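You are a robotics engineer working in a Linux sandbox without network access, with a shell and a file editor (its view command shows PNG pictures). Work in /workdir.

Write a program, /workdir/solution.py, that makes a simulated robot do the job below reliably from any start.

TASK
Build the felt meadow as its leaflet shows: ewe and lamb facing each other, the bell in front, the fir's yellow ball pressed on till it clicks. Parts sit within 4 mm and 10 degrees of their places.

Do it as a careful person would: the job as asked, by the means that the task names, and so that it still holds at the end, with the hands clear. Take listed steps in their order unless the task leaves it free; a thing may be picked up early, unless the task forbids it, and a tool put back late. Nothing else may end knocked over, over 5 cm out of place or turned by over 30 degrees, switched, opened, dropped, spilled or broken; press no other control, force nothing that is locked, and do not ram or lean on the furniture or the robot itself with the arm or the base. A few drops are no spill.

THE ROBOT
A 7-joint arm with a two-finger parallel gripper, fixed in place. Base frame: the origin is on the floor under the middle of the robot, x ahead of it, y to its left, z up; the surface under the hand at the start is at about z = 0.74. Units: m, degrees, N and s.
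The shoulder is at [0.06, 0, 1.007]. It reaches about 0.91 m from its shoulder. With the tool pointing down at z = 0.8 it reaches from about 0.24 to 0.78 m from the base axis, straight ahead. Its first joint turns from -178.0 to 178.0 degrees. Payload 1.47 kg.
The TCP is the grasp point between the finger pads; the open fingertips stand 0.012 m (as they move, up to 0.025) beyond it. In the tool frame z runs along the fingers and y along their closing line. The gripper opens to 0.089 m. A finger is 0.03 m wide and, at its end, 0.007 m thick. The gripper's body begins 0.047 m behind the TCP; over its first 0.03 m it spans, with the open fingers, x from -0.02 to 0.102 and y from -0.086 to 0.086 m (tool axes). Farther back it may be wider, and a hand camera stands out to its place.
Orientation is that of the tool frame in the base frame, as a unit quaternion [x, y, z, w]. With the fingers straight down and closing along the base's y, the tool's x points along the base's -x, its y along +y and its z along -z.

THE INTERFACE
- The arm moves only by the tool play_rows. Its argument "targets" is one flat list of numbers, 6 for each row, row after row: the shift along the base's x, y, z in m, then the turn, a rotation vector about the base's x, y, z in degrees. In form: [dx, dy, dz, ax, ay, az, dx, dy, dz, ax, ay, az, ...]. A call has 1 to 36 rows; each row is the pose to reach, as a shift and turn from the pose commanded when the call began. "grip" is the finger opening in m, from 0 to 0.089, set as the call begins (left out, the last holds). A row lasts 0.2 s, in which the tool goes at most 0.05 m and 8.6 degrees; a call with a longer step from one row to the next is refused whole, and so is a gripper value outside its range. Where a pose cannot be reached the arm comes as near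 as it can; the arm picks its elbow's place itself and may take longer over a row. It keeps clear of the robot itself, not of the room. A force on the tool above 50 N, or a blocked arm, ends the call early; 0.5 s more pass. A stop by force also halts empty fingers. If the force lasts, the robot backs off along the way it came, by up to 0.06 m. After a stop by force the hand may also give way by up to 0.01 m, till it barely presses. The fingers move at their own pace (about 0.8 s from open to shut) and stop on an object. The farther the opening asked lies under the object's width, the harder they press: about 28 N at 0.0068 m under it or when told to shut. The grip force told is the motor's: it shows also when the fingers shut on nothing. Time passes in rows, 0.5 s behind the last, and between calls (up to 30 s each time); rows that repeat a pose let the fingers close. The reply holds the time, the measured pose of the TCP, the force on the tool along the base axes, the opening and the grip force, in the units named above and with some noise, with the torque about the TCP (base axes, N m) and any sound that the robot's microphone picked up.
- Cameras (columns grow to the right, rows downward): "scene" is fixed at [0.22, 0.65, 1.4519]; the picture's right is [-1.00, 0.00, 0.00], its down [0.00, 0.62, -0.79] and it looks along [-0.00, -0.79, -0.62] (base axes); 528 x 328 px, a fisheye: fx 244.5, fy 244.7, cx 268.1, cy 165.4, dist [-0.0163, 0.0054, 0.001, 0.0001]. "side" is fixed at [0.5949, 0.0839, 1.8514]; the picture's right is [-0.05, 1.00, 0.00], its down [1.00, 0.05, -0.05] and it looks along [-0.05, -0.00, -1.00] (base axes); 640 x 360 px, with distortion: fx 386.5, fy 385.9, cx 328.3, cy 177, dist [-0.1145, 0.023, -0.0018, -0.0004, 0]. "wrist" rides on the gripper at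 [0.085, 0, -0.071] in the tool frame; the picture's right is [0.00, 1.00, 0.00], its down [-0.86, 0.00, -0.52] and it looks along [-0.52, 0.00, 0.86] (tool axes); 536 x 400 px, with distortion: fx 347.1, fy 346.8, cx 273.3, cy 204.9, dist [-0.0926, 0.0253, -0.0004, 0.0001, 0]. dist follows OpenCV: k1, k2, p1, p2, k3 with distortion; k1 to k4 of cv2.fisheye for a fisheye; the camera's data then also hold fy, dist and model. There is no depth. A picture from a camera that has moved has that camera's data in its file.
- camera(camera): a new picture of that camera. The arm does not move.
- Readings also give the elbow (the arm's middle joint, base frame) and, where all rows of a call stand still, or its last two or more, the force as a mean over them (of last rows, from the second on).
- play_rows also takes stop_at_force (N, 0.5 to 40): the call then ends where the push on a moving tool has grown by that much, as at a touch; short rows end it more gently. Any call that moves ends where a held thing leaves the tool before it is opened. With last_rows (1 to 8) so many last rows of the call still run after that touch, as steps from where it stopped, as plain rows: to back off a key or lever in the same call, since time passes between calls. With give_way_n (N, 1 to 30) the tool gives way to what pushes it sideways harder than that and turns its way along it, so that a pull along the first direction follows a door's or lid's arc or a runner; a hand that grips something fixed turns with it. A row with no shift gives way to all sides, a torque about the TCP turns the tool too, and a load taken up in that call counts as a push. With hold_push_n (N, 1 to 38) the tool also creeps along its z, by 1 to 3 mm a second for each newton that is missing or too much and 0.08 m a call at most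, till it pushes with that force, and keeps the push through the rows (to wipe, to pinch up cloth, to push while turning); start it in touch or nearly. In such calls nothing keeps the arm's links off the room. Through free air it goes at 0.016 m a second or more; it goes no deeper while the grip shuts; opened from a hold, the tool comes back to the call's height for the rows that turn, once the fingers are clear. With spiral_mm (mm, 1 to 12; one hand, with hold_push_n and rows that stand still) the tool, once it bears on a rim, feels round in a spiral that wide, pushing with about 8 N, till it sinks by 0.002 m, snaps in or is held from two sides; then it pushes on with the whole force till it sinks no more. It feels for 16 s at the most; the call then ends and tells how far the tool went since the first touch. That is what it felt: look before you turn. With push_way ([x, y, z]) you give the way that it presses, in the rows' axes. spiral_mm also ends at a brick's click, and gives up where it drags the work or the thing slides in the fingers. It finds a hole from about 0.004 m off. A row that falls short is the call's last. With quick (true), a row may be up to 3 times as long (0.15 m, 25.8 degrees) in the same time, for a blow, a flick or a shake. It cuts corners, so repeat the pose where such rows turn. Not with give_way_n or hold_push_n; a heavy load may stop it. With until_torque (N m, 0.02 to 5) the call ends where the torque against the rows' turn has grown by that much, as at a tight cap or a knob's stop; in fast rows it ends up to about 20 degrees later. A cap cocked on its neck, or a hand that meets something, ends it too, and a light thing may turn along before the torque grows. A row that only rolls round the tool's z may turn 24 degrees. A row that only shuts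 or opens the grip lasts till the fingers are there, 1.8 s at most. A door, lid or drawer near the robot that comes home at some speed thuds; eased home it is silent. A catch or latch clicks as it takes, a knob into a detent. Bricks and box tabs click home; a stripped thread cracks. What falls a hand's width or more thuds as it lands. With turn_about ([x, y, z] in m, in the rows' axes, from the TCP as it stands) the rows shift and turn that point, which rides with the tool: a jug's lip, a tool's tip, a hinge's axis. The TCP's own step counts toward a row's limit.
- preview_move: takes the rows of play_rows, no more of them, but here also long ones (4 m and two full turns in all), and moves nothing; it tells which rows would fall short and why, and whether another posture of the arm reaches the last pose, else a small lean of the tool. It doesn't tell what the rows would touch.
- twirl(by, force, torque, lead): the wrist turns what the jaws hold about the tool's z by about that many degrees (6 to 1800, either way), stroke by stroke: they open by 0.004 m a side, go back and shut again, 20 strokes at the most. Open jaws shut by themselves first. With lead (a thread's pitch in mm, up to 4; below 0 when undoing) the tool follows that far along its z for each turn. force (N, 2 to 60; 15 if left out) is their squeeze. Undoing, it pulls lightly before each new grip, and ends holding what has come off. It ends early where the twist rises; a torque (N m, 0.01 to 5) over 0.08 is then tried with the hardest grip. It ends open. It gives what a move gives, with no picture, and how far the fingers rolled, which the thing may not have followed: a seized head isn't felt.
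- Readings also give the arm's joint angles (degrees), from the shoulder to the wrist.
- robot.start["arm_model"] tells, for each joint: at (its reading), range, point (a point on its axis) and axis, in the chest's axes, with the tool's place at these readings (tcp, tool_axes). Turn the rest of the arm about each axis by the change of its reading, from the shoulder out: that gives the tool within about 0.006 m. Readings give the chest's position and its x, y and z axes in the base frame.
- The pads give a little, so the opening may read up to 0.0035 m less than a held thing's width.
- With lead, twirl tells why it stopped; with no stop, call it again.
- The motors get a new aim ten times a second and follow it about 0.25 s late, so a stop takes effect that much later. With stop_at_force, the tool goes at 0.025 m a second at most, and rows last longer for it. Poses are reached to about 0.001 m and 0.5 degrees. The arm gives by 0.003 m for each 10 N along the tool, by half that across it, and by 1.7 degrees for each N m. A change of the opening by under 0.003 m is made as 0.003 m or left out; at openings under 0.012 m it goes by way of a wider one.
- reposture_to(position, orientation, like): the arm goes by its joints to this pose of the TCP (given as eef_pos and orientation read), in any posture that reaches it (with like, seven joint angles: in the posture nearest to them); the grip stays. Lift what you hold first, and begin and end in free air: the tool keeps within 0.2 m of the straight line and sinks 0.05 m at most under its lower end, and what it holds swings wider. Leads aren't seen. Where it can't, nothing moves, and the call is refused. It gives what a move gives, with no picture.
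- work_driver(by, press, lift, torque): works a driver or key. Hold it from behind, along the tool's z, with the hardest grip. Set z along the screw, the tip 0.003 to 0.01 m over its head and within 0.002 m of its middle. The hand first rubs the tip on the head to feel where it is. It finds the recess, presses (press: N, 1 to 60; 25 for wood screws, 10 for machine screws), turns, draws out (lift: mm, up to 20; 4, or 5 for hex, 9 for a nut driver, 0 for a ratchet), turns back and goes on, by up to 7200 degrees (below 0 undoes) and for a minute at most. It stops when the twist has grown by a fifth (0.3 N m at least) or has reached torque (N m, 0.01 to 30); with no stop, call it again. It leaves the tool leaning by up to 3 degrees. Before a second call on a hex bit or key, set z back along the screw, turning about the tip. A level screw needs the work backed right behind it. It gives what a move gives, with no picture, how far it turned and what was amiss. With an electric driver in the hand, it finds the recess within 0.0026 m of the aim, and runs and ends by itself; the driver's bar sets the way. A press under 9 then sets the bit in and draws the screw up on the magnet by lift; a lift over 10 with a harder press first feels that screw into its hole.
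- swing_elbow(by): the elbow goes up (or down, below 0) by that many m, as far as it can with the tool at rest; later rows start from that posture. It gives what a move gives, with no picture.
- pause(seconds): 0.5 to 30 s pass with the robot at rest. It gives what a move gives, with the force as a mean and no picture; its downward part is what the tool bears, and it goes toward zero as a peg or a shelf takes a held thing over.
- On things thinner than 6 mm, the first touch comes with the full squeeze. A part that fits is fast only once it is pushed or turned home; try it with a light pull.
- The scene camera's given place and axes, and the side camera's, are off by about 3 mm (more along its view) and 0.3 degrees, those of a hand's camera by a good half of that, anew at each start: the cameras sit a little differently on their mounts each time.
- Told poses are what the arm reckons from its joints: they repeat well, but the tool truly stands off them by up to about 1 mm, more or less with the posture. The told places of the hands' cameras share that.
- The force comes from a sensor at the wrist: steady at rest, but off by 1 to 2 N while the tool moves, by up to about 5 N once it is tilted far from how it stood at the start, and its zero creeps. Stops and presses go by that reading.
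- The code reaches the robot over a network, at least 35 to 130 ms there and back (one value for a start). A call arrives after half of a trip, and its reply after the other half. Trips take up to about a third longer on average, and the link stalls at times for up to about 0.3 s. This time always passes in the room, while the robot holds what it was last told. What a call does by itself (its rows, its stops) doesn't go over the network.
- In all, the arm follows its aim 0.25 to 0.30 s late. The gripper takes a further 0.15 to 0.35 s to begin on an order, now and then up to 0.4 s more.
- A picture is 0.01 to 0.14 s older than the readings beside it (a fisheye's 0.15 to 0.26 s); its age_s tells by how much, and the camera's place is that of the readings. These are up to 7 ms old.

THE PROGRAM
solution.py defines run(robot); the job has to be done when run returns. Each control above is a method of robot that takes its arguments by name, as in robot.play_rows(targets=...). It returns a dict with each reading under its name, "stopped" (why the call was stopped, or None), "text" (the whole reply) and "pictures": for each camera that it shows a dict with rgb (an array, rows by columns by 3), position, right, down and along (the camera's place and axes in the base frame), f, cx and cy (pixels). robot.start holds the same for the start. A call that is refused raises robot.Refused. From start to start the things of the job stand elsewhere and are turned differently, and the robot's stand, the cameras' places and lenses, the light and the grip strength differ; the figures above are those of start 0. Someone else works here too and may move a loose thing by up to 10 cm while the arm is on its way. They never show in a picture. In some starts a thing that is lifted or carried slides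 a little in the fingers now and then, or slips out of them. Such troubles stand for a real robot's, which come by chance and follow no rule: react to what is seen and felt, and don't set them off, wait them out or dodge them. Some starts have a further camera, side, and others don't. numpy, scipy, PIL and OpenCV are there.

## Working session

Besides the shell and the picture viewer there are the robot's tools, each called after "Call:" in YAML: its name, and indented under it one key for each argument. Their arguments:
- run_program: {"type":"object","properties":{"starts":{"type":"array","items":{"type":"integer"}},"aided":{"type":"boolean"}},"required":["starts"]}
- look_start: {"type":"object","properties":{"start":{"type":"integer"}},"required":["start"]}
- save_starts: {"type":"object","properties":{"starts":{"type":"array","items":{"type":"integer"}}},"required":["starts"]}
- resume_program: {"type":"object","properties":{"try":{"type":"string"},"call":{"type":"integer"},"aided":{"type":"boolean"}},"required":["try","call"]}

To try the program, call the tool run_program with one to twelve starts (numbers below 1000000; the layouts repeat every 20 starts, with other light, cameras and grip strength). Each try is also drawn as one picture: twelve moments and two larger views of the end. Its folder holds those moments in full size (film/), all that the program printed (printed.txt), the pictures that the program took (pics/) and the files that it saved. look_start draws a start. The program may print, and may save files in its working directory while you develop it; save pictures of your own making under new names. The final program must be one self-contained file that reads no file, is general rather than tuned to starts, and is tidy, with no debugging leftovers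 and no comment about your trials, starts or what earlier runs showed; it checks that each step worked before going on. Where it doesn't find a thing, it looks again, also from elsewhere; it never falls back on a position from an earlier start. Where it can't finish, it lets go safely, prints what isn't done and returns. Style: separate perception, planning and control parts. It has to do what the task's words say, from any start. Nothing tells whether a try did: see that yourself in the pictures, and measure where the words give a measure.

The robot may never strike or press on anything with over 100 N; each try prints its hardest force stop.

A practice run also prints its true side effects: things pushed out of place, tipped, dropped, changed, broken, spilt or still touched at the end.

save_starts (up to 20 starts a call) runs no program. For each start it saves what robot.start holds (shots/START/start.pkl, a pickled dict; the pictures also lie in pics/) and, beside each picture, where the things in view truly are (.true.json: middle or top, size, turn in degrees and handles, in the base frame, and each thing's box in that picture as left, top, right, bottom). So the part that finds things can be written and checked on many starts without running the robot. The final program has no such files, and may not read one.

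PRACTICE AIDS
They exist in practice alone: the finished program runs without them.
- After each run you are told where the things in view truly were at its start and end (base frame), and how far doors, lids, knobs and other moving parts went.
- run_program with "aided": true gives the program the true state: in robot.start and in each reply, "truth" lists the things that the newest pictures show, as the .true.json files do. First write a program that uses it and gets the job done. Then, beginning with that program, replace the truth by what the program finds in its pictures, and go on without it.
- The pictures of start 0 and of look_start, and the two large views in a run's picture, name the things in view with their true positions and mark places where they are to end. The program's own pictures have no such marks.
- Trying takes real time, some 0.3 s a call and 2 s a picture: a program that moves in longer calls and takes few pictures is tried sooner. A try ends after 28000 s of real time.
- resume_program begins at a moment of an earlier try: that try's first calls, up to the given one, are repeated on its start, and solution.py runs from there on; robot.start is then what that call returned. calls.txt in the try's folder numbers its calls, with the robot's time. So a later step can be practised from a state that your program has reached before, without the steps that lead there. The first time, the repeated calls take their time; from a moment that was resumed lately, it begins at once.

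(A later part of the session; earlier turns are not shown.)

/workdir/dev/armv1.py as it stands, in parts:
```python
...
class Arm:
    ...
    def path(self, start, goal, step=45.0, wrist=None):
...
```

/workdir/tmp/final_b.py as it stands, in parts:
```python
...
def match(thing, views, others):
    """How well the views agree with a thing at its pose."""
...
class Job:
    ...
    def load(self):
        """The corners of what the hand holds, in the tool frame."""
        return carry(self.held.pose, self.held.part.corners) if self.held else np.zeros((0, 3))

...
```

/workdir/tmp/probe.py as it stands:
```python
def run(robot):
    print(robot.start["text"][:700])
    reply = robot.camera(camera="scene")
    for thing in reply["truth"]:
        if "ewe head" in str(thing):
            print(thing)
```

Call:
resume_program:
  try: "070_start655"
  call: 360
  aided: true

```text
start 655: the program ran to its end; ended at 592 s after 1 calls; force stops 0; side effects: none; picture: runs/072_start655/film.png
truly, at the start (base frame, m): meadow slab middle [0.59, 0.349, 0.761], turned -44.0 degrees; black leg middle [0.37, 0.354, 0.779], turned -44.0 degrees; black leg middle [0.465, 0.262, 0.779], turned -44.0 degrees; ewe body middle [0.458, 0.572, 0.785], turned 125.0 degrees; ewe head middle [0.392, 0.648, 0.763], turned 166.0 degrees; bell collar middle [0.422, 0.493, 0.76], turned -34.0 degrees; tail pompom middle [0.365, 0.422, 0.757], turned -3.0 degrees; brown leg middle [0.506, 0.222, 0.774], turned -44.0 degrees; brown leg middle [0.538, 0.191, 0.774], turned -44.0 degrees; brown leg middle [0.57, 0.16, 0.774], turned -44.0 degrees; brown leg middle [0.601, 0.13, 0.774], turned -44.0 degrees; lamb body middle [0.67, 0.048, 0.775], turned 88.0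 degrees; lamb head middle [0.226, 0.484, 0.761], turned -141.0 degrees; fir trunk middle [0.7, 0.132, 0.816], turned -44.0 degrees; largest fir tier middle [0.809, 0.13, 0.759], turned -44.0 degrees; large fir tier middle [0.807, 0.25, 0.759], turned -44.0 degrees
truly, at the end (base frame, m): meadow slab middle [0.59, 0.349, 0.761], turned -44.0 degrees; black leg middle [0.546, 0.401, 0.785], turned -44.0 degrees; black leg middle [0.565, 0.42, 0.785], turned -29.0 degrees; ewe body middle [0.539, 0.427, 0.838], turned -44.0 degrees; ewe head middle [0.565, 0.402, 0.877], turned -43.0 degrees; bell collar middle [0.562, 0.405, 0.859], turned -44.0 degrees; tail pompom middle [0.515, 0.45, 0.86], turned -23.0 degrees; brown leg middle [0.582, 0.316, 0.78], turned 1.0 degrees; brown leg middle [0.607, 0.292, 0.78], turned -30.0 degrees; lamb body middle [0.589, 0.294, 0.818], turned 135.0 degrees; lamb head middle [0.566, 0.317, 0.844], turned 136.0 degrees; fir trunk middle [0.695, 0.296, 0.822], turned -29.0 degrees; largest fir tier middle [0.809, 0.13, 0.759], turned -44.0 degrees; large fir tier middle [0.807, 0.25, 0.759], turned -44.0 degrees; small fir tier middle [0.899, 0.163, 0.759], turned 151.0 degrees; smallest fir tier middle [0.752, 0.202, 0.759], turned -81.0 degrees
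truly, parts that move: red beads drawer slides from 0 (shut) to 129 (open) mm: 0 at the start, 0 to 0 on the way, 0 at the end
time: 591.7
eef_pos: [0.7014, 0.3048, 0.9339]
orientation: [0.903, 0.424, 0.056, -0.026]
force: [0.0, 0.3, -0.1]
mean force: [0.04, 0.24, -0.19]
wrist_torque: [-0.07, 0.01, -0.01]
grip_width: 0.0879
gripper_force: 0.1
joint angles: [6.6, 54.7, 39.7, 50.4, -29.8, 76.5, -14.3]
elbow: [0.3171, 0.0641, 1.1441]
joints allow a turn about the tool's z of: [200.0, -170.0]
chest position: [0.0001, 0.0001, 1.0069]
chest axes: [[1.0, 0.0, 0.0], [0.0, 1.0, 0.0], [0.0, 0.0, 1.0]]
{'name': 'ewe head', 'centre': [0.565, 0.402, 0.877], 'size': [0.044, 0.055, 0.028], 'yaw': -43.0, 'tilt': 0, 'foot_top_z': [0.863, 0.891]}
```

```bash
cd /workdir; cp tmp/final_b.py solution.py; md5sum solution.py; sed -n '200,420p' src/30_plan.py
```

```text
2f52bd16c08c6c0ee861081b914bf6e5  solution.py

def arch(heights):
    """The lowest line over these heights that never sags."""
    index = np.arange(len(heights))
    top = np.sort(ConvexHull(np.c_[np.r_[index, 0, index[-1]], np.r_[heights, 0, 0]]).vertices)[:-2]
    return np.interp(index, top, heights[top])


def flight(space, start, goal, opening, load):
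    """Rows that rise, cross over everything and come down; None if the arm cannot go that way."""
    length = np.linalg.norm((goal - start)[:2])
    share = np.linspace(0, 1, int(max(length / 8, abs(goal - start)[3:].max() / 3)) + 3)
    states = start + np.outer(share, goal - start)
    tools = tools_at(states)
    near, low = space.headroom(tools, opening, load)
    underway = np.minimum(share, 1 - share) * length > 60
    lift = arch(states[:, 2] + np.max([0 * near, 15 - near, np.where(underway, 80 - low, 0)], axis=0)) - states[:, 2]
    if stretch(raised(tools, lift)).max() > LONGEST_STRETCH + 5:
        return None
    states[:, 2] += lift
    rows = paced(states, ROW_SHIFT)
    if lift[0] > 2:
        rise = straight(start, states[0], 30)
        rows = rise + rise[-1:] + rows
    if lift[-1] > 2:
        rows += rows[-1:] + straight(states[-1], goal, 25)
    return rows


def home_pose(board):
    """A pose high over the near side of the board, clear of everything."""
    bearing = heading(board.pose[:3, 3] - SHOULDER)
    return pose(SHOULDER * (1, 1, 0) + turn(UP, bearing) @ (410, 0, 1050), hand_turn(bearing + 180))


def posed(model, joints):
    """The tool's pose for each set of joint angles."""
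    tools = pose(1000 * np.array(model["tcp"]), np.transpose(model["tool_axes"]))
    for k in reversed(range(7)):
        rots, point = turn(model["axis"][k], joints[..., k] - model["at"][k]), 1000 * np.array(model["point"][k])
        tools = pose(point - rots @ point, rots) @ tools
    return raised(tools, SHOULDER[2])


def plan_unwinding(space, model, joints, opening, load):
    """Postures that lead to one with the elbow up and the wrist straight.
    The hand swings out on the way, so the arm may have to be tucked in meanwhile."""
    rest = np.array([heading(space.relief.board.pose[:3, 3] - SHOULDER), -10, 0, 115, 0, 70, 0])
    share = np.linspace(0, 1, 25)[1:, None]
    for tuck in (0, 1, 2):
        postures = joints + share * (rest - joints) + tuck * np.sin(np.pi * share) * (0, -20, 0, 12, 0, 0, 0)
        if space.headroom(posed(model, postures), opening, load)[0].min() > 60:
            return postures[1::2]
    raise Trouble("there is no room for the arm to unwind")


def plan_route(space, start, goal, opening, load):
    """Rows to the goal: straight over, or else by way of the open middle of the board, turning there."""
    end = state_of(goal)
    ways = [[start, end]]
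    for x in (0, 200):
        hub = carry(space.relief.board.pose, (x, -110, 190))
        ways.append([start, np.r_[hub, start[3:]], np.r_[hub, end[3:]], end])
    for way in ways:
        legs = [flight(space, a, b, opening, load) for a, b in zip(way, way[1:])]
        if None not in legs:
            return sum(legs, [])[:-1] + [goal]
    raise Trouble("there is no free way")


@dataclass(eq=False)
class Grasp:
    hold: Hold
    tool: np.ndarray
    opening: float
    held: np.ndarray            # the part's pose in the tool frame


@dataclass(eq=False)
class Placing:
    goal: np.ndarray            # the part's pose
    opening: float
    short: float                # how far above its goal the part has to be let go


@dataclass(eq=False)
class Target:
    """The poses in which a part may end, how far above them it first touches, and from where it may drop."""
    goals: np.ndarray
    depth: float = 6.0
    slack: float = 6.0


def twins(part):
    """The turns of a part that leave it as it was."""
    spins = pose(rot=turn(UP, np.arange(0, 360, 15 if part.round else 360)))
    flipped = pose((0, 0, part.height), turn([1.0, 0, 0], 180)) @ spins
    return np.vstack([spins, flipped]) if part.reversible else spins


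def levelled(thing):
    """A thing's pose; a round one is spun till its y lies level, as the fingers then close along that."""
    return thing.pose @ pose(rot=turn(UP, heading(thing.pose[2, :3]))) if thing.part.round and thing.tilt > 20 else thing.pose


def pinches(thing):
    """Makeshift holds across a thing's middle as it lies, the narrowest first; they only serve to set it down anew."""
    part, holds = thing.part, []
    for line in turn(UP, np.arange(0, 360, 15))[:, 0] @ levelled(thing)[:3, :3]:
        width, slope = np.ptp(part.pieces[0].corners @ line), 90 - angle_between(line, UP)
        holds.append(Hold(part.middle, width, (5, 2), (heading(line),), (slope,), part.holds[0].shut))
    return sorted((hold for hold in holds if hold.width < 70), key=lambda hold: hold.width)


def grips(holds):
    """Each way to grip by these holds: the hold, the tool's pose in the part's frame, and its cost."""
    for rank, hold in enumerate(holds):
        for way, roll, lean in product(hold.ways or (90,), hold.rolls, np.arange(-180, 180, 7.5)):
            rot = hand_turn(way - 90, 0, roll) @ turn([0, 1.0, 0], -lean)
            for slide, (shallow, bite) in product((0, 4, -4, 8, -8, 11.5, -11.5), enumerate(hold.bites)):
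                at = hold.at + rot @ (slide, 0, bite - fingertip(hold.width))
                yield hold, pose(at, rot), 5 * rank + shallow + (slide / (5 if hold.shut else 8)) ** 2 + abs(roll) / 2


def clearances(shut_space, open_space, tools, width, slack=0.0, depth=1.0):
    """For each pose: the cost of the best opening, that opening, and how far short the hand has to stop."""
    shut, cramped = shut_space.room(tools, width)
    options = []
    for rank, spare in enumerate(FINGER_GAPS):
        opening = min(width + 2 * spare, WIDEST)
        room, close = open_space.room(tools, opening)
        short = np.maximum(-np.minimum(room, shut), 0)
        cost = 0.7 * rank + 1.5 * (close | cramped) + 4 * short / depth
        options.append([np.where(short <= slack, cost, np.inf), np.full(len(tools), opening), short])
    options = np.array(options)
    return options[options[:, 0].argmin(0), :, np.arange(len(tools))].T


def reach_costs(tools, rise):
    return np.maximum(strain(tools), strain(raised(tools, rise)))


def place_costs(space, tools, width, target, goals):
    costs, openings, shorts = clearances(space, space, tools, width, target.slack, target.depth)
    return costs + 2 * space.hides(raised(tools, target.depth + 40), goals[:, :3, 3] + UP * (target.depth + 3)), openings, shorts


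def plan_grasp(space, thing, holds, target, wrist, variety=0):
    """The best grasp of a thing that also lets the hand put it on the target, or None.
    After a failure, variety makes other grasps come first."""
    holds, local, own = zip(*grips(holds))
    local = np.array(local)[:, None]
    starts, beside = levelled(thing) @ twins(thing.part), Space(space.relief.plus(thing))
    rng, whim = np.random.default_rng(variety), min(variety, 3)
    picks, places = starts @ local, target.goals @ local
    pick_strain = reach_costs(picks, 25) + abs(hand_angles(picks)[0] - wrist) / 150 + rng.random(len(starts)) * whim
    place_strain = reach_costs(places, target.depth + 15)
    own = own + rng.random(len(own)) * whim
    bounds = own + pick_strain.min(1) + place_strain.min(1)
    best, least = None, np.inf
    for k in np.argsort(bounds):
        if bounds[k] >= least:
            break
        a, b = (np.flatnonzero(costs[k] - costs[k].min() < least - bounds[k]) for costs in (pick_strain, place_strain))
        taking, openings, _ = clearances(space, beside, picks[k, a], holds[k].width)
        if taking.min() + bounds[k] >= least:
            continue
        putting = place_costs(space, places[k, b], holds[k].width, target, target.goals[b])[0]
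        turning = abs(np.subtract.outer(hand_angles(picks[k, a])[0], hand_angles(places[k, b])[0])) / 200
        totals = own[k] + np.add.outer(taking + pick_strain[k, a], putting + place_strain[k, b]) + turning
        if totals.min() < least:
            least, i = totals.min(), totals.min(1).argmin()
            best = Grasp(holds[k], picks[k, a[i]], openings[i], inverse(local[k, 0]))
    return best


def plan_placing(space, held, width, target, wrist, stickiness=200):
    """The best way to put what the hand holds on the target, or None."""
    tools = target.goals @ inverse(held)
    costs, openings, shorts = place_costs(space, tools, width, target, target.goals)
    costs = costs + reach_costs(tools, target.depth + 15) + abs(hand_angles(tools)[0] - wrist) / stickiness
    best = costs.argmin()
    return Placing(target.goals[best], openings[best], shorts[best]) if np.isfinite(costs[best]) else None


def seat_target(seat, base):
    return Target(base.pose @ seat.at @ twins(seat.part), seat.depth, seat.depth - seat.enough)


def freest_spot(relief, thing):
    """A place on the board with room for a thing, in easy reach and not far from where it is."""
    (x, y), free = relief.grid(), relief.clearing(MAT_TOP)
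    spots = carry(relief.board.pose, np.stack(np.broadcast_arrays(x, y, MAT_TOP - TABLE_TOP), -1)[::4, ::4])
    merit = (np.minimum(free[::4, ::4], thing.part.radius + 35) - np.linalg.norm(spots - thing.middle, axis=-1) / 60
             - np.maximum(np.linalg.norm((spots - SHOULDER)[..., :2], axis=-1) - 600, 0) / 4)
    return spots.reshape(-1, 3)[merit.argmax()]


def on_spot(part, rots, spot):
    """The poses in which a part rests on a spot with these orientations."""
    at = spot - rots @ part.middle
    at[:, 2] = spot[2] - (rots[:, 2] @ part.corners.T).min(1)
    return pose(at, rots)


def parking_target(relief, thing, tilt):
    """Ways to set a thing down so tilted. A ball that would roll away is laid on a hole of the empty rack."""
    spot = carry(relief.board.pose, CRADLE) if thing.part in BALLS and tilt > 30 else freest_spot(relief, thing)
    tips = turn([[1.0, 0, 0], [-1, 0, 0], [0, 1, 0], [0, -1, 0]][:4 if tilt else 1], tilt)
    return Target(on_spot(thing.part, (turn(UP, np.arange(0, 360, 15))[:, None] @ tips).reshape(-1, 3, 3), spot))


def layovers(space, thing, targets):
    """Ways to lay a thing on a free spot as it lies now, but so turned that it can be gripped for a target."""
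    spot = freest_spot(space.relief, thing)
    yaws = heading(SHOULDER - spot) - heading(thing.pose[:3, 2]) + np.array([0, 45, -45, 90, -90, 135, -135, 180])
    for goal in on_spot(thing.part, turn(UP, yaws) @ levelled(thing)[:3, :3], spot):
        if any(plan_grasp(space, Thing(thing.part, goal), thing.part.holds, target, 0) for target in targets):
            yield Target(goal[None])
```

```bash
cd /workdir; cp tmp/probe.py solution.py
```

```text
(no output)
```

Call:
resume_program:
  try: "070_start655"
  call: 363
  aided: true

```text
start 655: the program ran to its end; ended at 596 s after 1 calls; force stops 0; side effects: none; picture: runs/073_start655/film.png
truly, at the start (base frame, m): meadow slab middle [0.59, 0.349, 0.761], turned -44.0 degrees; black leg middle [0.37, 0.354, 0.779], turned -44.0 degrees; black leg middle [0.465, 0.262, 0.779], turned -44.0 degrees; ewe body middle [0.458, 0.572, 0.785], turned 125.0 degrees; ewe head middle [0.392, 0.648, 0.763], turned 166.0 degrees; bell collar middle [0.422, 0.493, 0.76], turned -34.0 degrees; tail pompom middle [0.365, 0.422, 0.757], turned -3.0 degrees; brown leg middle [0.506, 0.222, 0.774], turned -44.0 degrees; brown leg middle [0.538, 0.191, 0.774], turned -44.0 degrees; brown leg middle [0.57, 0.16, 0.774], turned -44.0 degrees; brown leg middle [0.601, 0.13, 0.774], turned -44.0 degrees; lamb body middle [0.67, 0.048, 0.775], turned 88.0 degrees; lamb head middle [0.226, 0.484, 0.761], turned -141.0 degrees; fir trunk middle [0.7, 0.132, 0.816], turned -44.0 degrees; largest fir tier middle [0.809, 0.13, 0.759], turned -44.0 degrees; large fir tier middle [0.807, 0.25, 0.759], turned -44.0 degrees
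truly, at the end (base frame, m): meadow slab middle [0.59, 0.349, 0.761], turned -44.0 degrees; ewe body middle [0.539, 0.427, 0.838], turned -44.0 degrees; ewe head middle [0.565, 0.402, 0.877], turned -43.0 degrees; tail pompom middle [0.515, 0.45, 0.86], turned -23.0 degrees; lamb body middle [0.589, 0.294, 0.818], turned 135.0 degrees; lamb head middle [0.566, 0.317, 0.844], turned 136.0 degrees; fir trunk middle [0.695, 0.296, 0.822], turned -29.0 degrees; largest fir tier middle [0.809, 0.13, 0.759], turned -44.0 degrees; large fir tier middle [0.807, 0.25, 0.759], turned -44.0 degrees; small fir tier middle [0.899, 0.163, 0.759], turned 151.0 degrees; smallest fir tier middle [0.752, 0.202, 0.759], turned -81.0 degrees; felt top ball middle [0.754, 0.073, 0.758], turned -44.0 degrees; red buttons drawer middle [0.994, -0.067, 0.818], slid to 0.0 (shut 0.0, open 0.129); red beads drawer middle [0.994, -0.067, 0.91], slid to 0.0 (shut 0.0, open 0.129); red thread drawer middle [0.994, -0.067, 1.002], slid to 0.0 (shut 0.0, open 0.129); purple project board middle [0.562, 0.321, 0.753], turned -44.0 degrees
truly, parts that move: red buttons drawer slides from 0 (shut) to 129 (open) mm: 0 at the start, 0 to 0 on the way, 0 at the end; red beads drawer slides from 0 (shut) to 129 (open) mm: 0 at the start, 0 to 0 on the way, 0 at the end; red thread drawer slides from 0 (shut) to 129 (open) mm: 0 at the start, 0 to 0 on the way, 0 at the end
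taken
{'name': 'ewe head', 'centre': [0.565, 0.402, 0.877], 'size': [0.044, 0.055, 0.028], 'yaw': -43.0, 'tilt': 0, 'foot_top_z': [0.863, 0.891]}
```

Call:
resume_program:
  try: "070_start655"
  call: 372
  aided: true

```text
start 655: the program ran to its end; ended at 609 s after 1 calls; force stops 0; side effects: fm tier0 is still touched; picture: runs/074_start655/film.png
truly, at the start (base frame, m): meadow slab middle [0.59, 0.349, 0.761], turned -44.0 degrees; black leg middle [0.37, 0.354, 0.779], turned -44.0 degrees; black leg middle [0.465, 0.262, 0.779], turned -44.0 degrees; ewe body middle [0.458, 0.572, 0.785], turned 125.0 degrees; ewe head middle [0.392, 0.648, 0.763], turned 166.0 degrees; bell collar middle [0.422, 0.493, 0.76], turned -34.0 degrees; tail pompom middle [0.365, 0.422, 0.757], turned -3.0 degrees; brown leg middle [0.506, 0.222, 0.774], turned -44.0 degrees; brown leg middle [0.538, 0.191, 0.774], turned -44.0 degrees; brown leg middle [0.57, 0.16, 0.774], turned -44.0 degrees; brown leg middle [0.601, 0.13, 0.774], turned -44.0 degrees; lamb body middle [0.67, 0.048, 0.775], turned 88.0 degrees; lamb head middle [0.226, 0.484, 0.761], turned -141.0 degrees; fir trunk middle [0.7, 0.132, 0.816], turned -44.0 degrees; largest fir tier middle [0.809, 0.13, 0.759], turned -44.0 degrees; large fir tier middle [0.807, 0.25, 0.759], turned -44.0 degrees
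truly, at the end (base frame, m): meadow slab middle [0.59, 0.349, 0.761], turned -44.0 degrees; ewe body middle [0.54, 0.426, 0.838], turned -45.0 degrees; ewe head middle [0.555, 0.411, 0.923], turned -19.0 degrees; tail pompom middle [0.516, 0.45, 0.86], turned -20.0 degrees; lamb body middle [0.589, 0.294, 0.818], turned 135.0 degrees; lamb head middle [0.566, 0.317, 0.844], turned 136.0 degrees; fir trunk middle [0.695, 0.296, 0.822], turned -29.0 degrees; largest fir tier middle [0.809, 0.131, 0.759], turned -44.0 degrees; large fir tier middle [0.807, 0.25, 0.759], turned -44.0 degrees; small fir tier middle [0.899, 0.163, 0.759], turned 151.0 degrees; smallest fir tier middle [0.752, 0.202, 0.759], turned -81.0 degrees; felt top ball middle [0.754, 0.073, 0.758], turned -44.0 degrees; red buttons drawer middle [0.994, -0.067, 0.818], slid to 0.0 (shut 0.0, open 0.129); red beads drawer middle [0.994, -0.067, 0.91], slid to 0.0 (shut 0.0, open 0.129); purple project board middle [0.562, 0.321, 0.753], turned -44.0 degrees; red thread drawer middle [0.994, -0.067, 1.002], slid to 0.0 (shut 0.0, open 0.129)
truly, parts that move: red buttons drawer slides from 0 (shut) to 129 (open) mm: 0 at the start, 0 to 0 on the way, 0 at the end; red beads drawer slides from 0 (shut) to 129 (open) mm: 0 at the start, 0 to 0 on the way, 0 at the end; red thread drawer slides from 0 (shut) to 129 (open) mm: 0 at the start, 0 to 0 on the way, 0 at the end
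time: 609.0
eef_pos: [0.8073, 0.1298, 0.7745]
orientation: [0.982, 0.137, 0.127, -0.019]
force: [0.1, 0.1, 0.1]
mean force: [0.18, 0.17, -0.02]
wrist_torque: [-0.02, 0.03, 0.0]
grip_width: 0.0576
gripper_force: 27.9
joint angles: [-6.1, 67.8, 31.6, 54.0, -34.1, 50.8, 6.8]
elbow: [0.3491, -0.0029, 1.0771]
joints allow a turn about the tool's z of: [190.0, -190.0]
chest position: [0.0001, 0.0001, 1.0069]
chest axes: [[1.0, 0.0, 0.0], [0.0, 1.0, 0.0], [0.0, 0.0, 1.0]]
{'name': 'ewe head', 'centre': [0.56, 0.406, 0.924], 'size': [0.044, 0.055, 0.028], 'yaw': -46.0, 'tilt': 43, 'foot_top_z': [0.891, 0.957]}
```

```bash
cd /workdir; cp tmp/final_b.py solution.py; md5sum solution.py
```

```text
2f52bd16c08c6c0ee861081b914bf6e5  solution.py
```

```bash
cd /workdir; head -5 runs/070_start657/printed.txt; cat > tmp/c657.py <<'E'
import glob,os,re,cv2,json,numpy as np
d='runs/070_start657'
num=lambda f:int(re.match(r'\d+',os.path.basename(f)).group())
fs=sorted(glob.glob(d+'/pics/*_wrist.png'),key=num)[1:]
calls=[l.split() for l in open(d+'/calls.txt') if 'camera' in l]
keep=[]
for f,c in zip(fs,calls):
    if 300<=num(f)<=400:
        j=json.load(open(f[:-4]+'.json'))
        p=np.array(j['position']);r,dn,al=(np.array(j[k]) for k in('right','down','along'))
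        z=-0.52*dn+0.86*al; x=-0.86*dn-0.52*al; z/=np.linalg.norm(z); x/=np.linalg.norm(x)
        print(num(f),c[0],c[1],'tcp',(p-0.085*x+0.071*z).round(3),'x',x.round(2),'z',z.round(2)); keep.append(f)
ims=[]
for f in keep[:12]:
    im=cv2.resize(cv2.imread(f),(480,358)); cv2.putText(im,str(num(f)),(5,22),0,0.7,(0,0,255),2); ims.append(im)
while len(ims)%4: ims.append(np.zeros_like(ims[0]))
cv2.imwrite('tmp/s657.png',np.vstack([np.hstack(ims[i:i+4]) for i in range(0,len(ims),4)]))
E
python3 tmp/c657.py; cat src/40_arm.py; grep -n -B2 -A14 "^EWE_HEAD\|^LAMB_HEAD\|^class Hold" src/10_parts.py | head -120
```

```text
Trouble with the ewe's head: stopped in row 5: the held thing left the tool; the commanded pose is now the measured one
Trouble with the ewe's head: the ewe's head is not to be seen
Trouble with the ewe's head: the ewe's head is not to be seen
Trouble with the ewe's head: the ewe's head is not to be seen
Trouble with the ewe's head: the ewe's head is not to be seen
307 267 405.9 tcp [0.353 0.407 0.923] x [-0.25  0.97  0.01] z [-0.    0.01 -1.  ]
317 277 420.6 tcp [0.355 0.42  0.94 ] x [ 0.79  0.62 -0.01] z [-0.01 -0.01 -1.  ]
321 280 426.1 tcp [0.254 0.461 0.825] x [-0.84  0.55 -0.01] z [ 0.01  0.   -1.  ]
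329 288 436.3 tcp [0.401 0.366 0.936] x [-0.71  0.7   0.01] z [ 0.    0.01 -1.  ]
340 298 452.9 tcp [0.396 0.378 0.937] x [ 0.38  0.92 -0.01] z [-0.   -0.01 -1.  ]
342 300 455.9 tcp [0.094 0.43  0.837] x [-0.64  0.77  0.05] z [-0.03  0.05 -1.  ]
345 303 461.3 tcp [0.093 0.43  0.822] x [-0.92 -0.39  0.  ] z [-0.  0. -1.]
358 315 482.2 tcp [0.156 0.418 0.937] x [0.84 0.44 0.33] z [ 0.29  0.15 -0.94]
360 317 485.9 tcp [0.152 0.419 0.937] x [-0.58  0.75  0.33] z [-0.2   0.26 -0.94]
362 319 489.4 tcp [0.122 0.493 0.973] x [0.6  0.61 0.52] z [ 0.36  0.36 -0.86]
364 321 491.3 tcp [0.243 0.371 0.973] x [0.6  0.61 0.52] z [ 0.36  0.37 -0.86]
366 323 493.1 tcp [0.364 0.252 0.973] x [0.6  0.61 0.52] z [ 0.36  0.37 -0.86]
369 325 495.0 tcp [0.484 0.132 0.974] x [0.6  0.61 0.52] z [ 0.37  0.37 -0.85]
373 329 503.2 tcp [0.591 0.026 0.974] x [0.61 0.61 0.52] z [ 0.37  0.37 -0.86]
375 331 505.8 tcp [0.617 0.043 0.946] x [-0.05  0.92  0.4 ] z [-0.02  0.4  -0.92]
377 333 507.4 tcp [0.519 0.123 0.944] x [-0.22  0.83  0.51] z [-0.13  0.5  -0.86]
379 335 509.3 tcp [0.398 0.243 0.944] x [-0.22  0.83  0.51] z [-0.13  0.5  -0.86]
381 337 511.2 tcp [0.278 0.363 0.944] x [-0.23  0.83  0.52] z [-0.13  0.5  -0.86]
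383 339 513.1 tcp [0.158 0.483 0.944] x [-0.22  0.83  0.52] z [-0.13  0.5  -0.86]
385 341 518.2 tcp [0.114 0.527 0.943] x [ 0.83 -0.22  0.52] z [ 0.5  -0.13 -0.85]
387 343 520.1 tcp [0.234 0.407 0.944] x [ 0.82 -0.22  0.52] z [ 0.5  -0.14 -0.85]
390 345 522.0 tcp [0.355 0.286 0.944] x [ 0.83 -0.22  0.52] z [ 0.5  -0.13 -0.86]
392 347 523.9 tcp [0.476 0.166 0.943] x [ 0.83 -0.22  0.52] z [ 0.5  -0.13 -0.86]
394 349 525.8 tcp [0.582 0.061 0.943] x [ 0.83 -0.22  0.51] z [ 0.5  -0.13 -0.86]
396 351 529.9 tcp [0.403 0.371 0.956] x [ 0.64  0.77 -0.01] z [-0.01 -0.01 -1.  ]
398 353 532.8 tcp [0.406 0.363 0.956] x [ 0.96 -0.29 -0.01] z [-0.01  0.01 -1.  ]
400 355 539.3 tcp [0.392 0.366 0.956] x [-1.    0.08 -0.02] z [ 0.02 -0.   -1.  ]
# ---------------------------------------------------------------------------------------------
# Control: the arm's moves and what it feels.
# ---------------------------------------------------------------------------------------------

class Dropped(Trouble):
    """What the hand held has slipped out."""


class Short(Trouble):
    """The arm has not reached the pose that it was told."""


class Arm:
    def __init__(self, robot):
        self.robot, self.model = robot, robot.start["arm_model"]
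        self.clicked = False        # whether a click has been heard since the last part was taken
        self._read(robot.start)
        self.aim = self.pose        # the pose that the arm was last told to hold

    def _read(self, reply):
        self.pose = pose(1000 * np.array(reply["eef_pos"]), Rotation.from_quat(reply["orientation"]).as_matrix())
        self.force = np.array(reply.get("mean force", reply["force"]))
        self.opening, self.squeeze = 1000 * reply["grip_width"], reply["gripper_force"]
        self.joints, self.elbow = np.array(reply["joint angles"]), 1000 * np.array(reply["elbow"])
        self.clicked |= any(word in reply.get("text", "").partition("heard")[2] for word in ("snap", "click"))

    @property
    def state(self):
        """The aim as (x, y, z, wrist, lean, roll), with the wrist's angle on the side where the joint is."""
        state = state_of(self.aim)
        state[3] = self.joints[6] + wrap(state[3] - self.joints[6])
        return state

    @property
    def wound_up(self):
        """Whether the elbow has sunk to one side, or the wrist's joints have turned against each other."""
        reach = flange(self.pose)
        swivel = angle_between(np.cross(reach, self.elbow - SHOULDER), np.cross(reach, UP))
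        return swivel > 62 or abs(wrap(self.joints[6] - hand_angles(self.pose)[0])) > 70

    def reposture(self, joints):
        """Goes by the joints to a posture; tells whether there was a way."""
        tool = posed(self.model, joints)
        try:
            self._read(self.robot.reposture_to(position=(tool[:3, 3] / 1000).tolist(), like=joints.tolist(),
                                               orientation=Rotation.from_matrix(tool[:3, :3]).as_quat().tolist()))
        except self.robot.Refused:
            return False
        self.aim = tool if self._off(tool) < 1.5 else self.pose
        return True

    def play(self, poses, opening=None, **options):
        """Goes through the poses, one a row; tells whether a touch that was asked for ended the move."""
        if opening is not None:
            options["grip"] = float(opening) / 1000
        for first in range(0, len(poses), 36):
            rows, start = np.array(poses[first:first + 36]), self.aim
            shifts = (rows[:, :3, 3] - start[:3, 3]) / 1000
            try:
                reply = self.robot.play_rows(targets=np.c_[shifts, swing(start, rows)].ravel().tolist(), **options)
            except self.robot.Refused as refusal:
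                raise Trouble(f"a move was refused: {refusal}") from None
            self._read(reply)
            self.aim, stopped = rows[-1], reply["stopped"]
            if not stopped:
                continue
            self.aim = self.pose
            if "row's line" in stopped:
                way = unit(shifts[-1])
                self.aim = pose(start[:3, 3] + way * (way @ (self.pose[:3, 3] - start[:3, 3])), self.pose[:3, :3])
            if "as much as was asked" in stopped:
                return True
            raise (Dropped if "left the tool" in stopped else Trouble)(stopped)
        return False

    def _off(self, goal):
        """How far the hand is from a pose; a degree counts as 1.5 mm."""
        return max(gap(self.pose, goal), 1.5 * np.linalg.norm(swing(self.pose, goal)))

    def travel(self, rows, opening=None):
        """Goes through free air and checks that it arrived."""
        self.play(rows + rows[-1:], opening)
        if self._off(rows[-1]) > 1.5:
            self.aim = self.pose
        if self._off(rows[-1]) > 6:
            raise Short("the arm falls short")

    def line(self, goal, step):
        return straight(self.state, state_of(goal), step)

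    def slide(self, by, step=15):
        """Shifts the hand in a straight line, or as near to it as the arm reaches."""
        self.travel(self.line(within_reach(shifted(self.aim, by)), step))

    def feel(self, goal, force, step=5):
        """Goes toward a pose in a straight line; tells whether it touched something on the way."""
        return self.play(self.line(goal, step) + [goal], stop_at_force=force)

    def settle(self, goal):
        """Makes up for what is missing of a pose that the hand has all but reached."""
        for _ in range(3):
            if self._off(goal) > 0.65:
                self.aim = self.pose
                self.play([goal, goal])

    def rest(self, at=None):
        """Stands still at a pose close by, and gives the force there."""
        self.play(3 * [self.aim if at is None else at])
        return self.force

    def grip(self, opening):
        self.play([self.aim], opening)

    def ease_shut(self, opening):
        """Closes lightly and waits, since the fingers may overshoot and open again before they come to rest."""
        still, widths = self.aim, []
        for _ in range(10):
            with suppress(Dropped):
                self.play(3 * [still], None if widths else opening)
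            widths.append(self.opening)
            if len(widths) > 2 and np.ptp(widths[-3:]) < 0.3 and self.opening > opening - 0.9:
                break
        self.aim = still

    def pinch(self, width):
        """Squeezes a soft part to a width. The fingers make no small steps, so each new try begins from open."""
        wide, ask = self.opening, width - 0.6
        for again in range(4):
            if again:
                self.grip(wide)
            self.ease_shut(ask)
            if abs(self.opening - width) < 0.5:
                break
            ask += 0.7 * np.clip(width - self.opening, -1, 1)

    def holds(self, hold):
        """Whether the fingers press on something that is about as wide as it should be."""
        return -6 < self.opening - hold.width < 3 and self.squeeze > (0.3 if hold.shut else 5)

    def keeps(self, hold):
        """Whether anything is still between the fingers; a light grip is tightened to tell."""
        with suppress(Dropped):
            if hold.shut:
                self.ease_shut(hold.shut - 4)
            self.rest()
        return self.opening > 3 and self.squeeze > 1

    def picture(self):
        return self.robot.camera(camera="wrist")["pictures"]["wrist"]


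76-
77-@dataclass(eq=False)
78:class Hold:
79-    """A way to grip a part: where the pads meet it and how wide it is there."""
80-    at: tuple
81-    width: float
82-    bites: tuple                # how far the fingertips may reach past that place, best first
83-    ways: tuple = ()            # headings of the closing line in the part; any, if none is given
84-    rolls: tuple = (0,)         # how far the closing line may slope
85-    shut: float = 0.0           # how far to close on a soft part: a firm grip would squash it and its hole
86-
87-
88-@dataclass(eq=False)
89-class Part:
90-    name: str
91-    pieces: list
92-    holds: list = field(default_factory=list)
--
203-             Hold((-6, 0, 20), 38.5, (9, 5), (90, -90), (90,))], steepest=30)
204-LEGS = {EWE: standing(BLACK_LEG, EWE_HOLES), LAMB: standing(BROWN_LEG, LAMB_HOLES)}
205:EWE_HEAD = head("ewe's head", (21.9, 13.0, 14.9), (2.53, 2.64), 0.11, 13.2, (-12, 18.5, 19.4), (6.15, 11.0, 18.7),
206-                "dark", "white", 26.8)
207:LAMB_HEAD = head("lamb's head", (19.0, 11.4, 13.65), (2.49, 2.45), 0.12, 11.8, (-12, 16.6, 17), (6, 9.9, 17),
208-                 "brown", "beige", 22.8)
209-COLLAR = Part("collar", [Piece(lathe([(12.6, 0), (13.8, 1.4), (13.8, 6.6), (12.6, 8)]), "red"), socket(8), socket(0, faces=-1),
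210-                         Piece(oval((3.3, 3.3, 3.3), (17.7, 0, 4)), "yellow cloth wood", weight=4.0)],
211-              [Hold((0, 0, 5), 24.0, (4.5, 3), (90, -90))], reversible=True)
212-POMPOM = ball("tail pompom", "white", 9.1, 6.3, 5.0, 2.8, 15.1)
213-BALL = ball("yellow ball", "yellow cloth", 11.0, 7.8, 6.5, 4.2, 20.25)
214-BALLS = (POMPOM, BALL)
215-TIERS = [tier("largest tier", 29.35, 14.8, 57.2), tier("large tier", 24.85, 13.1, 48.4),
216-         tier("small tier", 20.35, 11.1, 38.8), tier("smallest tier", 15.75, 8.9, 30.4)]
217-TRUNK = Part("trunk", [Piece(lathe([(2.4, 0), (4.04, 1.65), (4.04, 125.35), (2.4, 127)], steps=16), "wood"),
218-                       Piece(lathe([(8.7, 14.4), (8.7, 34.6)], steps=20), "brown")],
219-             [Hold((0, 0, 105), 8.0, (18, 8, 4, 2.5)), Hold((0, 0, 65), 8.0, (5, 3)), Hold((0, 0, 24.5), 17.0, (6, 4))],
220-             round=True, steepest=0)
221-RODS = (BLACK_LEG, BROWN_LEG, TRUNK)
```

View /workdir/tmp/s657.png

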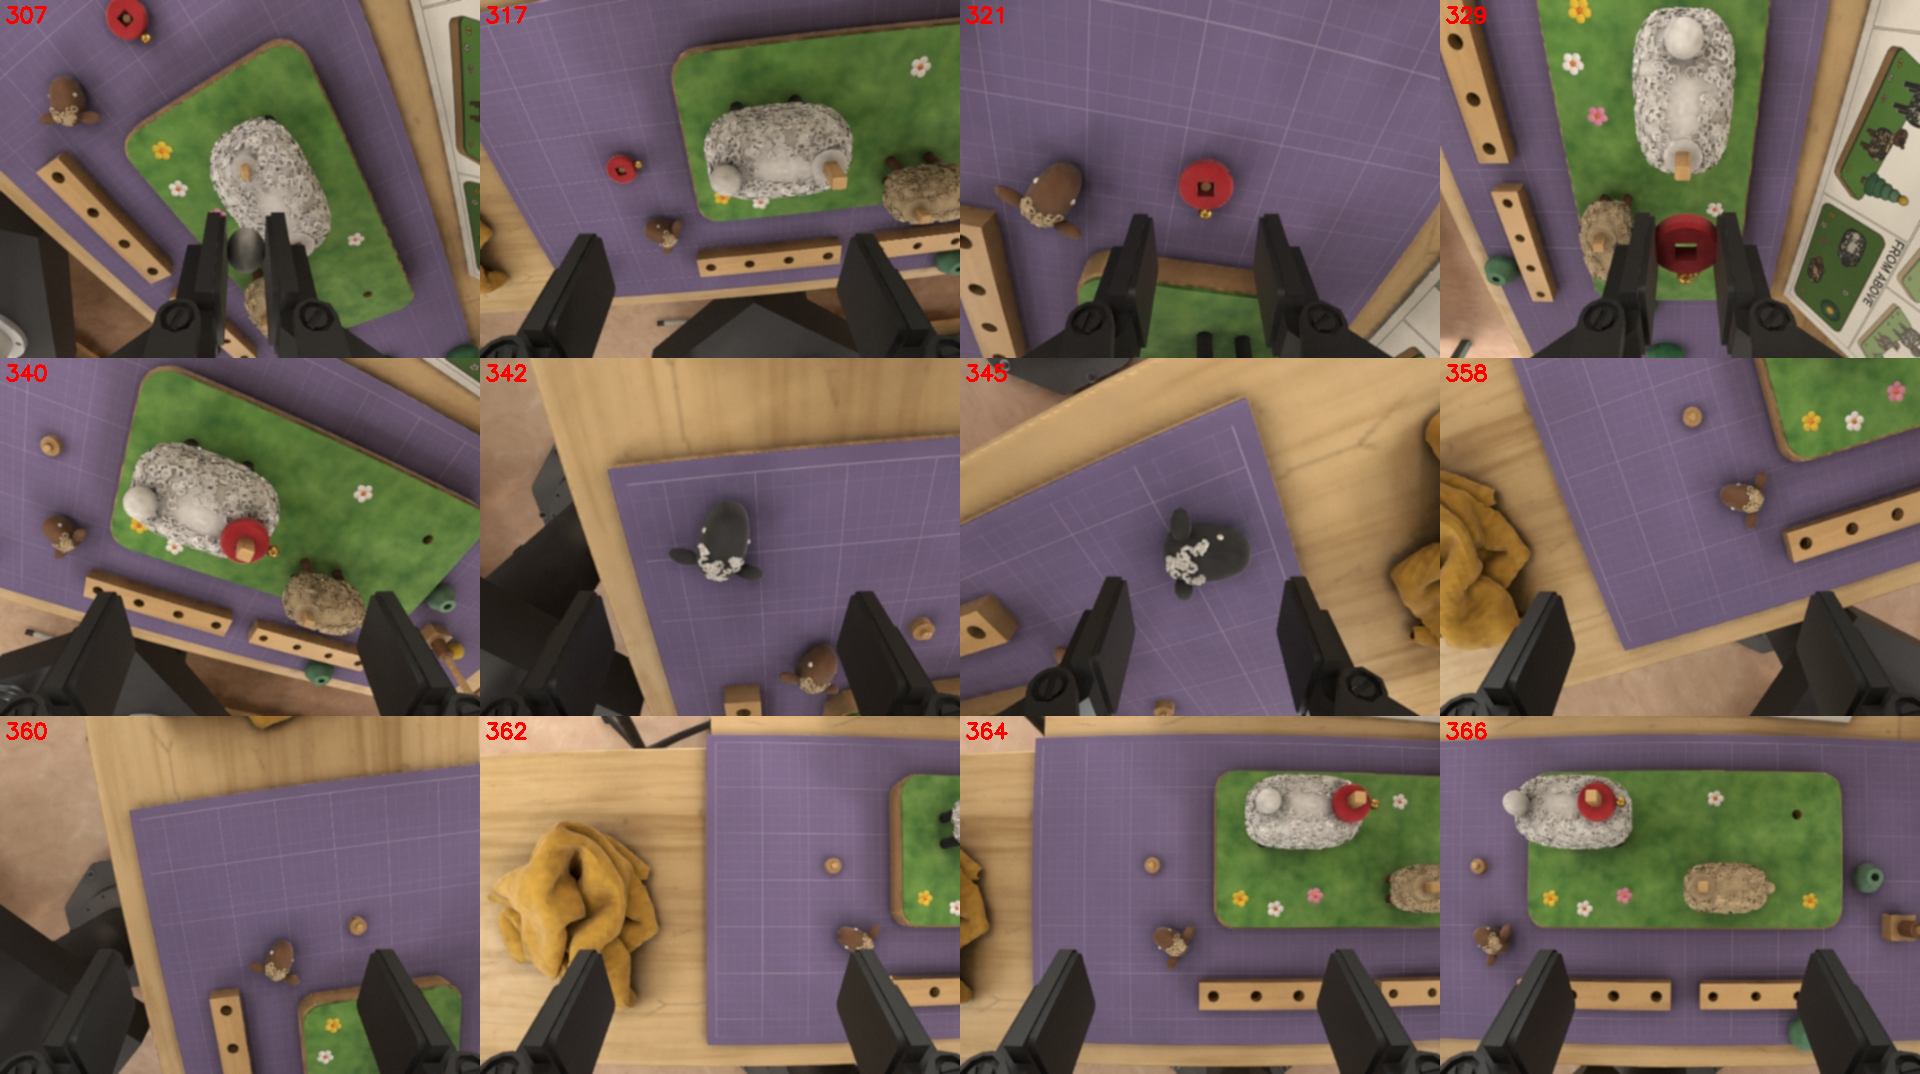

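```bash
cd /workdir; sed -n '150,204p' src/10_parts.py; sed -n '420,470p' src/30_plan.py; echo; for r in 06[0-9] 070; do grep -H "left the tool\|not in the hand\|shifted in the hand" runs/${r}_start*/printed.txt 2>/dev/null; done | grep -i "trouble with" | sed 's/; the commanded.*//; s/runs\///; s/\/printed.txt//' | cut -c1-150; sed -n '300,316p' runs/070_start657/calls.txt
```

```text
def head(name, size, power, taper, level, ear, eye, colour, curls, width):
    pieces = [Piece(oval(size, (0, 0, level), power, taper, 28), f"{colour} {curls}"), socket(0, (-8.8, 0), -1)]
    for side in (-1, 1):
        pieces.append(Piece(oval((4.6, 8.5, 2.5), np.multiply(ear, (1, side, 1))), colour, weight=1.5))
        pieces.append(Piece(oval((1.6, 1.6, 1.6), np.multiply(eye, (1, side, 1)), steps=10), "white", weight=3.0))

    def paint(point):
        if point[2] > 1.75 * level and -14 < point[0] < -4:
            return curls
        return f"{colour} {curls}" if point[2] > 1.4 * level and point[0] < 4 else colour

    ends = Hold((0, 0, level), 2 * size[0], (8, 5), (0, 180))
    cheeks = Hold((-1, 0, level), width, (9, 5), (90, -90))     # only the pads' edges get past the ears
    brow = Hold((3, 0, level + 2), width - 0.7, (7, 4), (90, -90))
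    ears = Hold((ear[0], 0, ear[2]), 2 * (ear[1] + 8.7), (7,), (90, -90))
    return Part(name, pieces, [ends, ears, cheeks, brow], paint=paint)


def tier(name, rim, top, width):
    profile = [(rim - 1.2, 0), (rim, 1.5), (rim - 0.4, 7), (top, 20)]
    return Part(name, [Piece(lathe(profile, steps=40), "fir"), hole(4.1, 20), hole(4.1, 0, faces=-1)],
                [Hold((0, 0, 5.5), width, (4, 2.5))], round=True)


def ball(name, colour, radius, level, flat, bore, shut):
    """A felt ball, which is flat round the hole that it stands on."""
    arc = np.radians(np.linspace(-32, 90, 12))
    profile = [(flat, 0), *zip(radius * np.cos(arc), level + radius * np.sin(arc))]
    return Part(name, [Piece(lathe(profile), colour), hole(bore, 0, faces=-1)],
                [Hold((0, 0, level), 2 * radius, (level - 1.5, 3.5, 1.5), shut=shut)], round=True)


EWE_AT, LAMB_AT, FIR_AT = (-90, 20), (35, -40), (112, 35)
EWE_HOLES, LAMB_HOLES = four(23, 13.5, EWE_AT), four(17.48, 10.26, LAMB_AT)
SLAB_HOLES = np.array(EWE_HOLES + LAMB_HOLES + [FIR_AT])
SLAB = Part("slab", [Piece(np.vstack([lathe([(22, 22.5), (22, SLAB_HEIGHT)], at, 16) for at in four(135, 55)]), "grass", weight=0.3),
                     Piece(np.vstack([lathe([(25, 0), (25, 22)], at, 16) for at in four(135, 55)]), "grass wood brown", weight=0)]
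            + [hole(radius, SLAB_HEIGHT, at) for radius, at in zip([5.5] * 4 + [4.6] * 4 + [5.0], SLAB_HOLES)])
BLACK_LEG = leg("black leg", "dark", 5.25, 52, 10.8, 11)
BROWN_LEG = leg("brown leg", "brown", 4.4, 42, 9.2, 8)
EWE = Part("ewe's body",
           [Piece(oval((46.4, 28, 27.1), (0, 0, 25.4), (3.18, 3.17), steps=32), "white"), neck(27, 52.6, 71.5, 3.76),
            Piece(lathe([(2.55, 49.3), (2.55, 58.1), (1.8, 58.9)], (-34.2, 0), 12), "wood", weight=4.0),
            Piece(lathe([(10.1, 43), (10.1, 52.6)], (27, 0), 16), "white")]
           + [hole(5.8, 0, at, -1) for at in four(23, 13.5)],
           [Hold((0, 0, 25.4), 52.4, (13, 8), (90, -90), (0, 6, -6)), Hold((27, 0, 66), 7.5, (8, 4), (0, 180, 90, -90)),
            Hold((-5, 0, 26.2), 51.0, (10, 5), (90, -90), (90,))], steepest=30)
LAMB = Part("lamb's body",
            [Piece(oval((35.7, 21.3, 20.3), (0, 0, 19.7), (3.04, 3.31), steps=32), "beige"), neck(20.5, 39.9, 51.7, 3.6),
             Piece(oval((5.5, 4.5, 7.8), (-35.5, 0, 26.6)), "beige", weight=2.0),
             Piece(lathe([(10.6, 31), (10.6, 39.9)], (20.5, 0), 16), "beige")]
            + [hole(4.9, 0, at, -1) for at in four(17.48, 10.26)],
            [Hold((0, 0, 19.7), 40.0, (11, 7), (90, -90), (0, 6, -6)), Hold((20.5, 0, 48), 7.2, (8, 4), (0, 180, 90, -90)),
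             Hold((-6, 0, 20), 38.5, (9, 5), (90, -90), (90,))], steepest=30)
LEGS = {EWE: standing(BLACK_LEG, EWE_HOLES), LAMB: standing(BROWN_LEG, LAMB_HOLES)}

def plan_transfer(space, thing, seat, wrist, variety):
    """A grasp and where the thing goes with it: to its seat, or else to a free spot to be gripped anew.
    A tipped part is stood up first where it can stand, or let go so tilted that it rights itself."""
    parking = {tilt: parking_target(space.relief, thing, tilt) for tilt in TILTS}
    nearer = [parking[tilt] for tilt in TILTS if tilt <= min(max(thing.tilt - 20, 0), thing.part.steepest)]
    targets = [seat] + nearer
    if thing.tilt > 8 and thing.part not in RODS:
        targets = nearer[:1] + [seat] * (thing.tilt < 35) + nearer[1:]
    for holds, places in ((thing.part.holds, chain(targets, layovers(space, thing, targets), parking.values())),
                          (pinches(thing), () if thing.part in RODS else parking.values())):
        for target in places:
            grasp = plan_grasp(space, thing, holds, target, wrist, variety)
            if grasp:
                return grasp, target
    return None, None


def plan_sweep(space, thing, variety):
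    """Where the shut fingertips start behind a thing that cannot be gripped, and the shift that sweeps it toward the open."""
    relief, points = space.relief, carry(thing.pose, thing.part.dots)
    beside, free, rng = Space(relief.plus(thing)), relief.clearing(MAT_TOP), np.random.default_rng(variety)
    spin, lean, roll, behind, aside = np.array(list(product(
        range(0, 360, 90), range(-30, 31, 15), (0, -15, 15), np.arange(4, thing.part.radius + 20, 4), (0, -9, 9)))).T
    options = []
    for yaw in range(0, 360, 30):
        shift, rots = turn(UP, yaw) @ (26, 0, 0), hand_turn(yaw + spin, lean, roll)
        tools = pose(thing.middle - np.c_[behind, aside, 0 * aside] @ turn(UP, yaw).T - rots[..., 2] * fingertip(0), rots)
        room = np.min([beside.room(tools, 0)[0]] + [space.room(shifted(tools, k * shift), 0)[0] for k in (0.5, 1)], axis=0) - 1
        bite = points[:, 2].max() - thing.middle[2] + room
        costs = np.where(bite > 3, reach_costs(tools, 25) + behind / 8 + abs(aside) / 3 - np.minimum(bite, 15), np.inf)
        jam = np.maximum(space.tight[relief.cells(points + shift)] - points[:, 2], 0).mean()
        costs += 3 * jam - min(free[relief.cells(thing.middle + shift)], 40) / 4 + 2 * variety * rng.random()
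        options.append((costs.min(), raised(tools, -room)[costs.argmin()], shift))
    cost, tool, shift = min(options, key=lambda option: option[0])
    if np.isinf(cost):
        raise Trouble(f"there is no way to get at the {thing.part.name}")
    return tool, shift


def sighting(tool, load, point):
    """The tool's pose drawn aside till the camera sees a point past the fingers and their load."""
    def bearing(points):
        return np.degrees(np.arctan2(CAMERA_AT[0] - points[..., 0], points[..., 2] - CAMERA_AT[2]))

    edge = bearing(np.vstack([load, box((PAD,), (0,), (-10, 25))])).min()
    for back in range(0, 80, 5):
        aside = shifted(tool, -back * unit(tool[:3, 0] * (1, 1, 0)))
        if bearing(carry(inverse(aside), point)) < edge - 5:
            break
    return aside

064_start601:Trouble with the lamb's head: stopped in row 11: the held thing left the tool
066_start615:Trouble with the ewe's head: stopped in row 11: the held thing left the tool
066_start622:Trouble with the tail pompom: stopped in row 11: the held thing left the tool
067_start626:Trouble with the lamb's body: stopped in row 4: the held thing left the tool
067_start634:Trouble with the ewe's body: stopped in row 11: the held thing left the tool
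069_start639:Trouble with the brown leg: stopped in row 7: the held thing left the tool
069_start640:Trouble with the ewe's head: stopped in row 10: the held thing left the tool
069_start644:Trouble with the brown leg: stopped in row 5: the held thing left the tool
070_start651:Trouble with the lamb's head: stopped in row 6: the held thing left the tool
070_start657:Trouble with the ewe's head: stopped in row 5: the held thing left the tool
300 455.9 s camera
301 458.5 s play_rows
302 461.3 s play_rows
303 461.3 s camera
304 463.9 s play_rows
305 464.9 s play_rows
306 466.7 s play_rows
307 468.1 s play_rows
308 470.0 s play_rows
309 471.4 s play_rows
310 473.0 s play_rows
311 474.2 s play_rows
312 475.4 s play_rows
313 480.4 s play_rows
314 482.2 s play_rows
315 482.2 s camera
316 485.9 s play_rows
```

```bash
cd /workdir; cat > solution.py <<'E'
def run(robot):
    print(robot.start["text"][:420])
    for camera in ("wrist", "scene"):
        for thing in robot.camera(camera=camera)["truth"]:
            if "ewe head" in str(thing):
                print(camera, thing)
E
cp solution.py tmp/probe.py
```

```text
(no output)
```

Call:
resume_program:
  try: "070_start657"
  call: 309
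  aided: true

```text
start 657: the program ran to its end; ended at 472 s after 2 calls; force stops 0; side effects: fm ewe head is still touched; picture: runs/075_start657/film.png
truly, at the start (base frame, m): meadow slab middle [0.424, 0.311, 0.761], turned -45.0 degrees; black leg middle [0.204, 0.319, 0.779], turned -45.0 degrees; black leg middle [0.235, 0.288, 0.779], turned -45.0 degrees; black leg middle [0.266, 0.257, 0.779], turned -45.0 degrees; black leg middle [0.298, 0.226, 0.779], turned -45.0 degrees; ewe body middle [0.32, 0.526, 0.785], turned -88.0 degrees; ewe head middle [0.093, 0.429, 0.763], turned 113.0 degrees; bell collar middle [0.258, 0.457, 0.76], turned -35.0 degrees; tail pompom middle [0.159, 0.361, 0.757], turned -50.0 degrees; brown leg middle [0.339, 0.185, 0.774], turned -45.0 degrees; brown leg middle [0.37, 0.154, 0.774], turned -45.0 degrees; brown leg middle [0.401, 0.122, 0.774], turned -45.0 degrees; brown leg middle [0.432, 0.091, 0.774], turned -45.0 degrees; lamb body middle [0.536, -0.064, 0.775], turned 111.0 degrees; lamb head middle [0.213, 0.39, 0.761], turned 106.0 degrees; fir trunk middle [0.53, 0.092, 0.816], turned -45.0 degrees
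truly, at the end (base frame, m): meadow slab middle [0.424, 0.311, 0.761], turned -45.0 degrees; black leg middle [0.349, 0.396, 0.785], turned -60.0 degrees; black leg middle [0.368, 0.415, 0.785], turned -45.0 degrees; black leg middle [0.382, 0.363, 0.785], turned -60.0 degrees; black leg middle [0.4, 0.382, 0.785], turned -30.0 degrees; ewe body middle [0.375, 0.389, 0.838], turned -46.0 degrees; ewe head middle [0.094, 0.429, 0.781], turned 113.0 degrees; bell collar middle [0.396, 0.367, 0.859], turned -46.0 degrees; tail pompom middle [0.351, 0.413, 0.86], turned -64.0 degrees; lamb body middle [0.422, 0.256, 0.818], turned 135.0 degrees; lamb head middle [0.213, 0.39, 0.761], turned 106.0 degrees; fir trunk middle [0.53, 0.092, 0.816], turned -45.0 degrees; largest fir tier middle [0.64, 0.089, 0.759], turned -45.0 degrees; large fir tier middle [0.752, 0.142, 0.759], turned 11.0 degrees; small fir tier middle [0.38, 0.081, 0.759], turned 23.0 degrees; smallest fir tier middle [0.544, 0.154, 0.759], turned 117.0 degrees
time: 471.4
eef_pos: [0.0925, 0.4291, 0.7956]
orientation: [-0.204, 0.979, 0.001, 0.0]
force: [0.2, 0.3, -0.3]
wrist_torque: [-0.01, 0.03, 0.0]
grip_width: 0.0435
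gripper_force: 27.3
joint angles: [11.6, 36.6, 74.5, 133.3, -50.4, 48.1, -82.2]
elbow: [0.2321, 0.0869, 1.234]
joints allow a turn about the tool's z of: [290.0, -100.0]
chest position: [-0.0002, -0.0001, 1.0068]
chest axes: [[1.0, 0.0, 0.0], [0.0, 1.0, 0.0
wrist {'name': 'ewe head', 'centre': [0.094, 0.429, 0.781], 'size': [0.044, 0.055, 0.028], 'yaw': 113.0, 'tilt': 0, 'foot_top_z': [0.767, 0.795]}
scene {'name': 'ewe head', 'centre': [0.094, 0.429, 0.781], 'size': [0.044, 0.055, 0.028], 'yaw': 113.0, 'tilt': 0, 'foot_top_z': [0.767, 0.795]}
```

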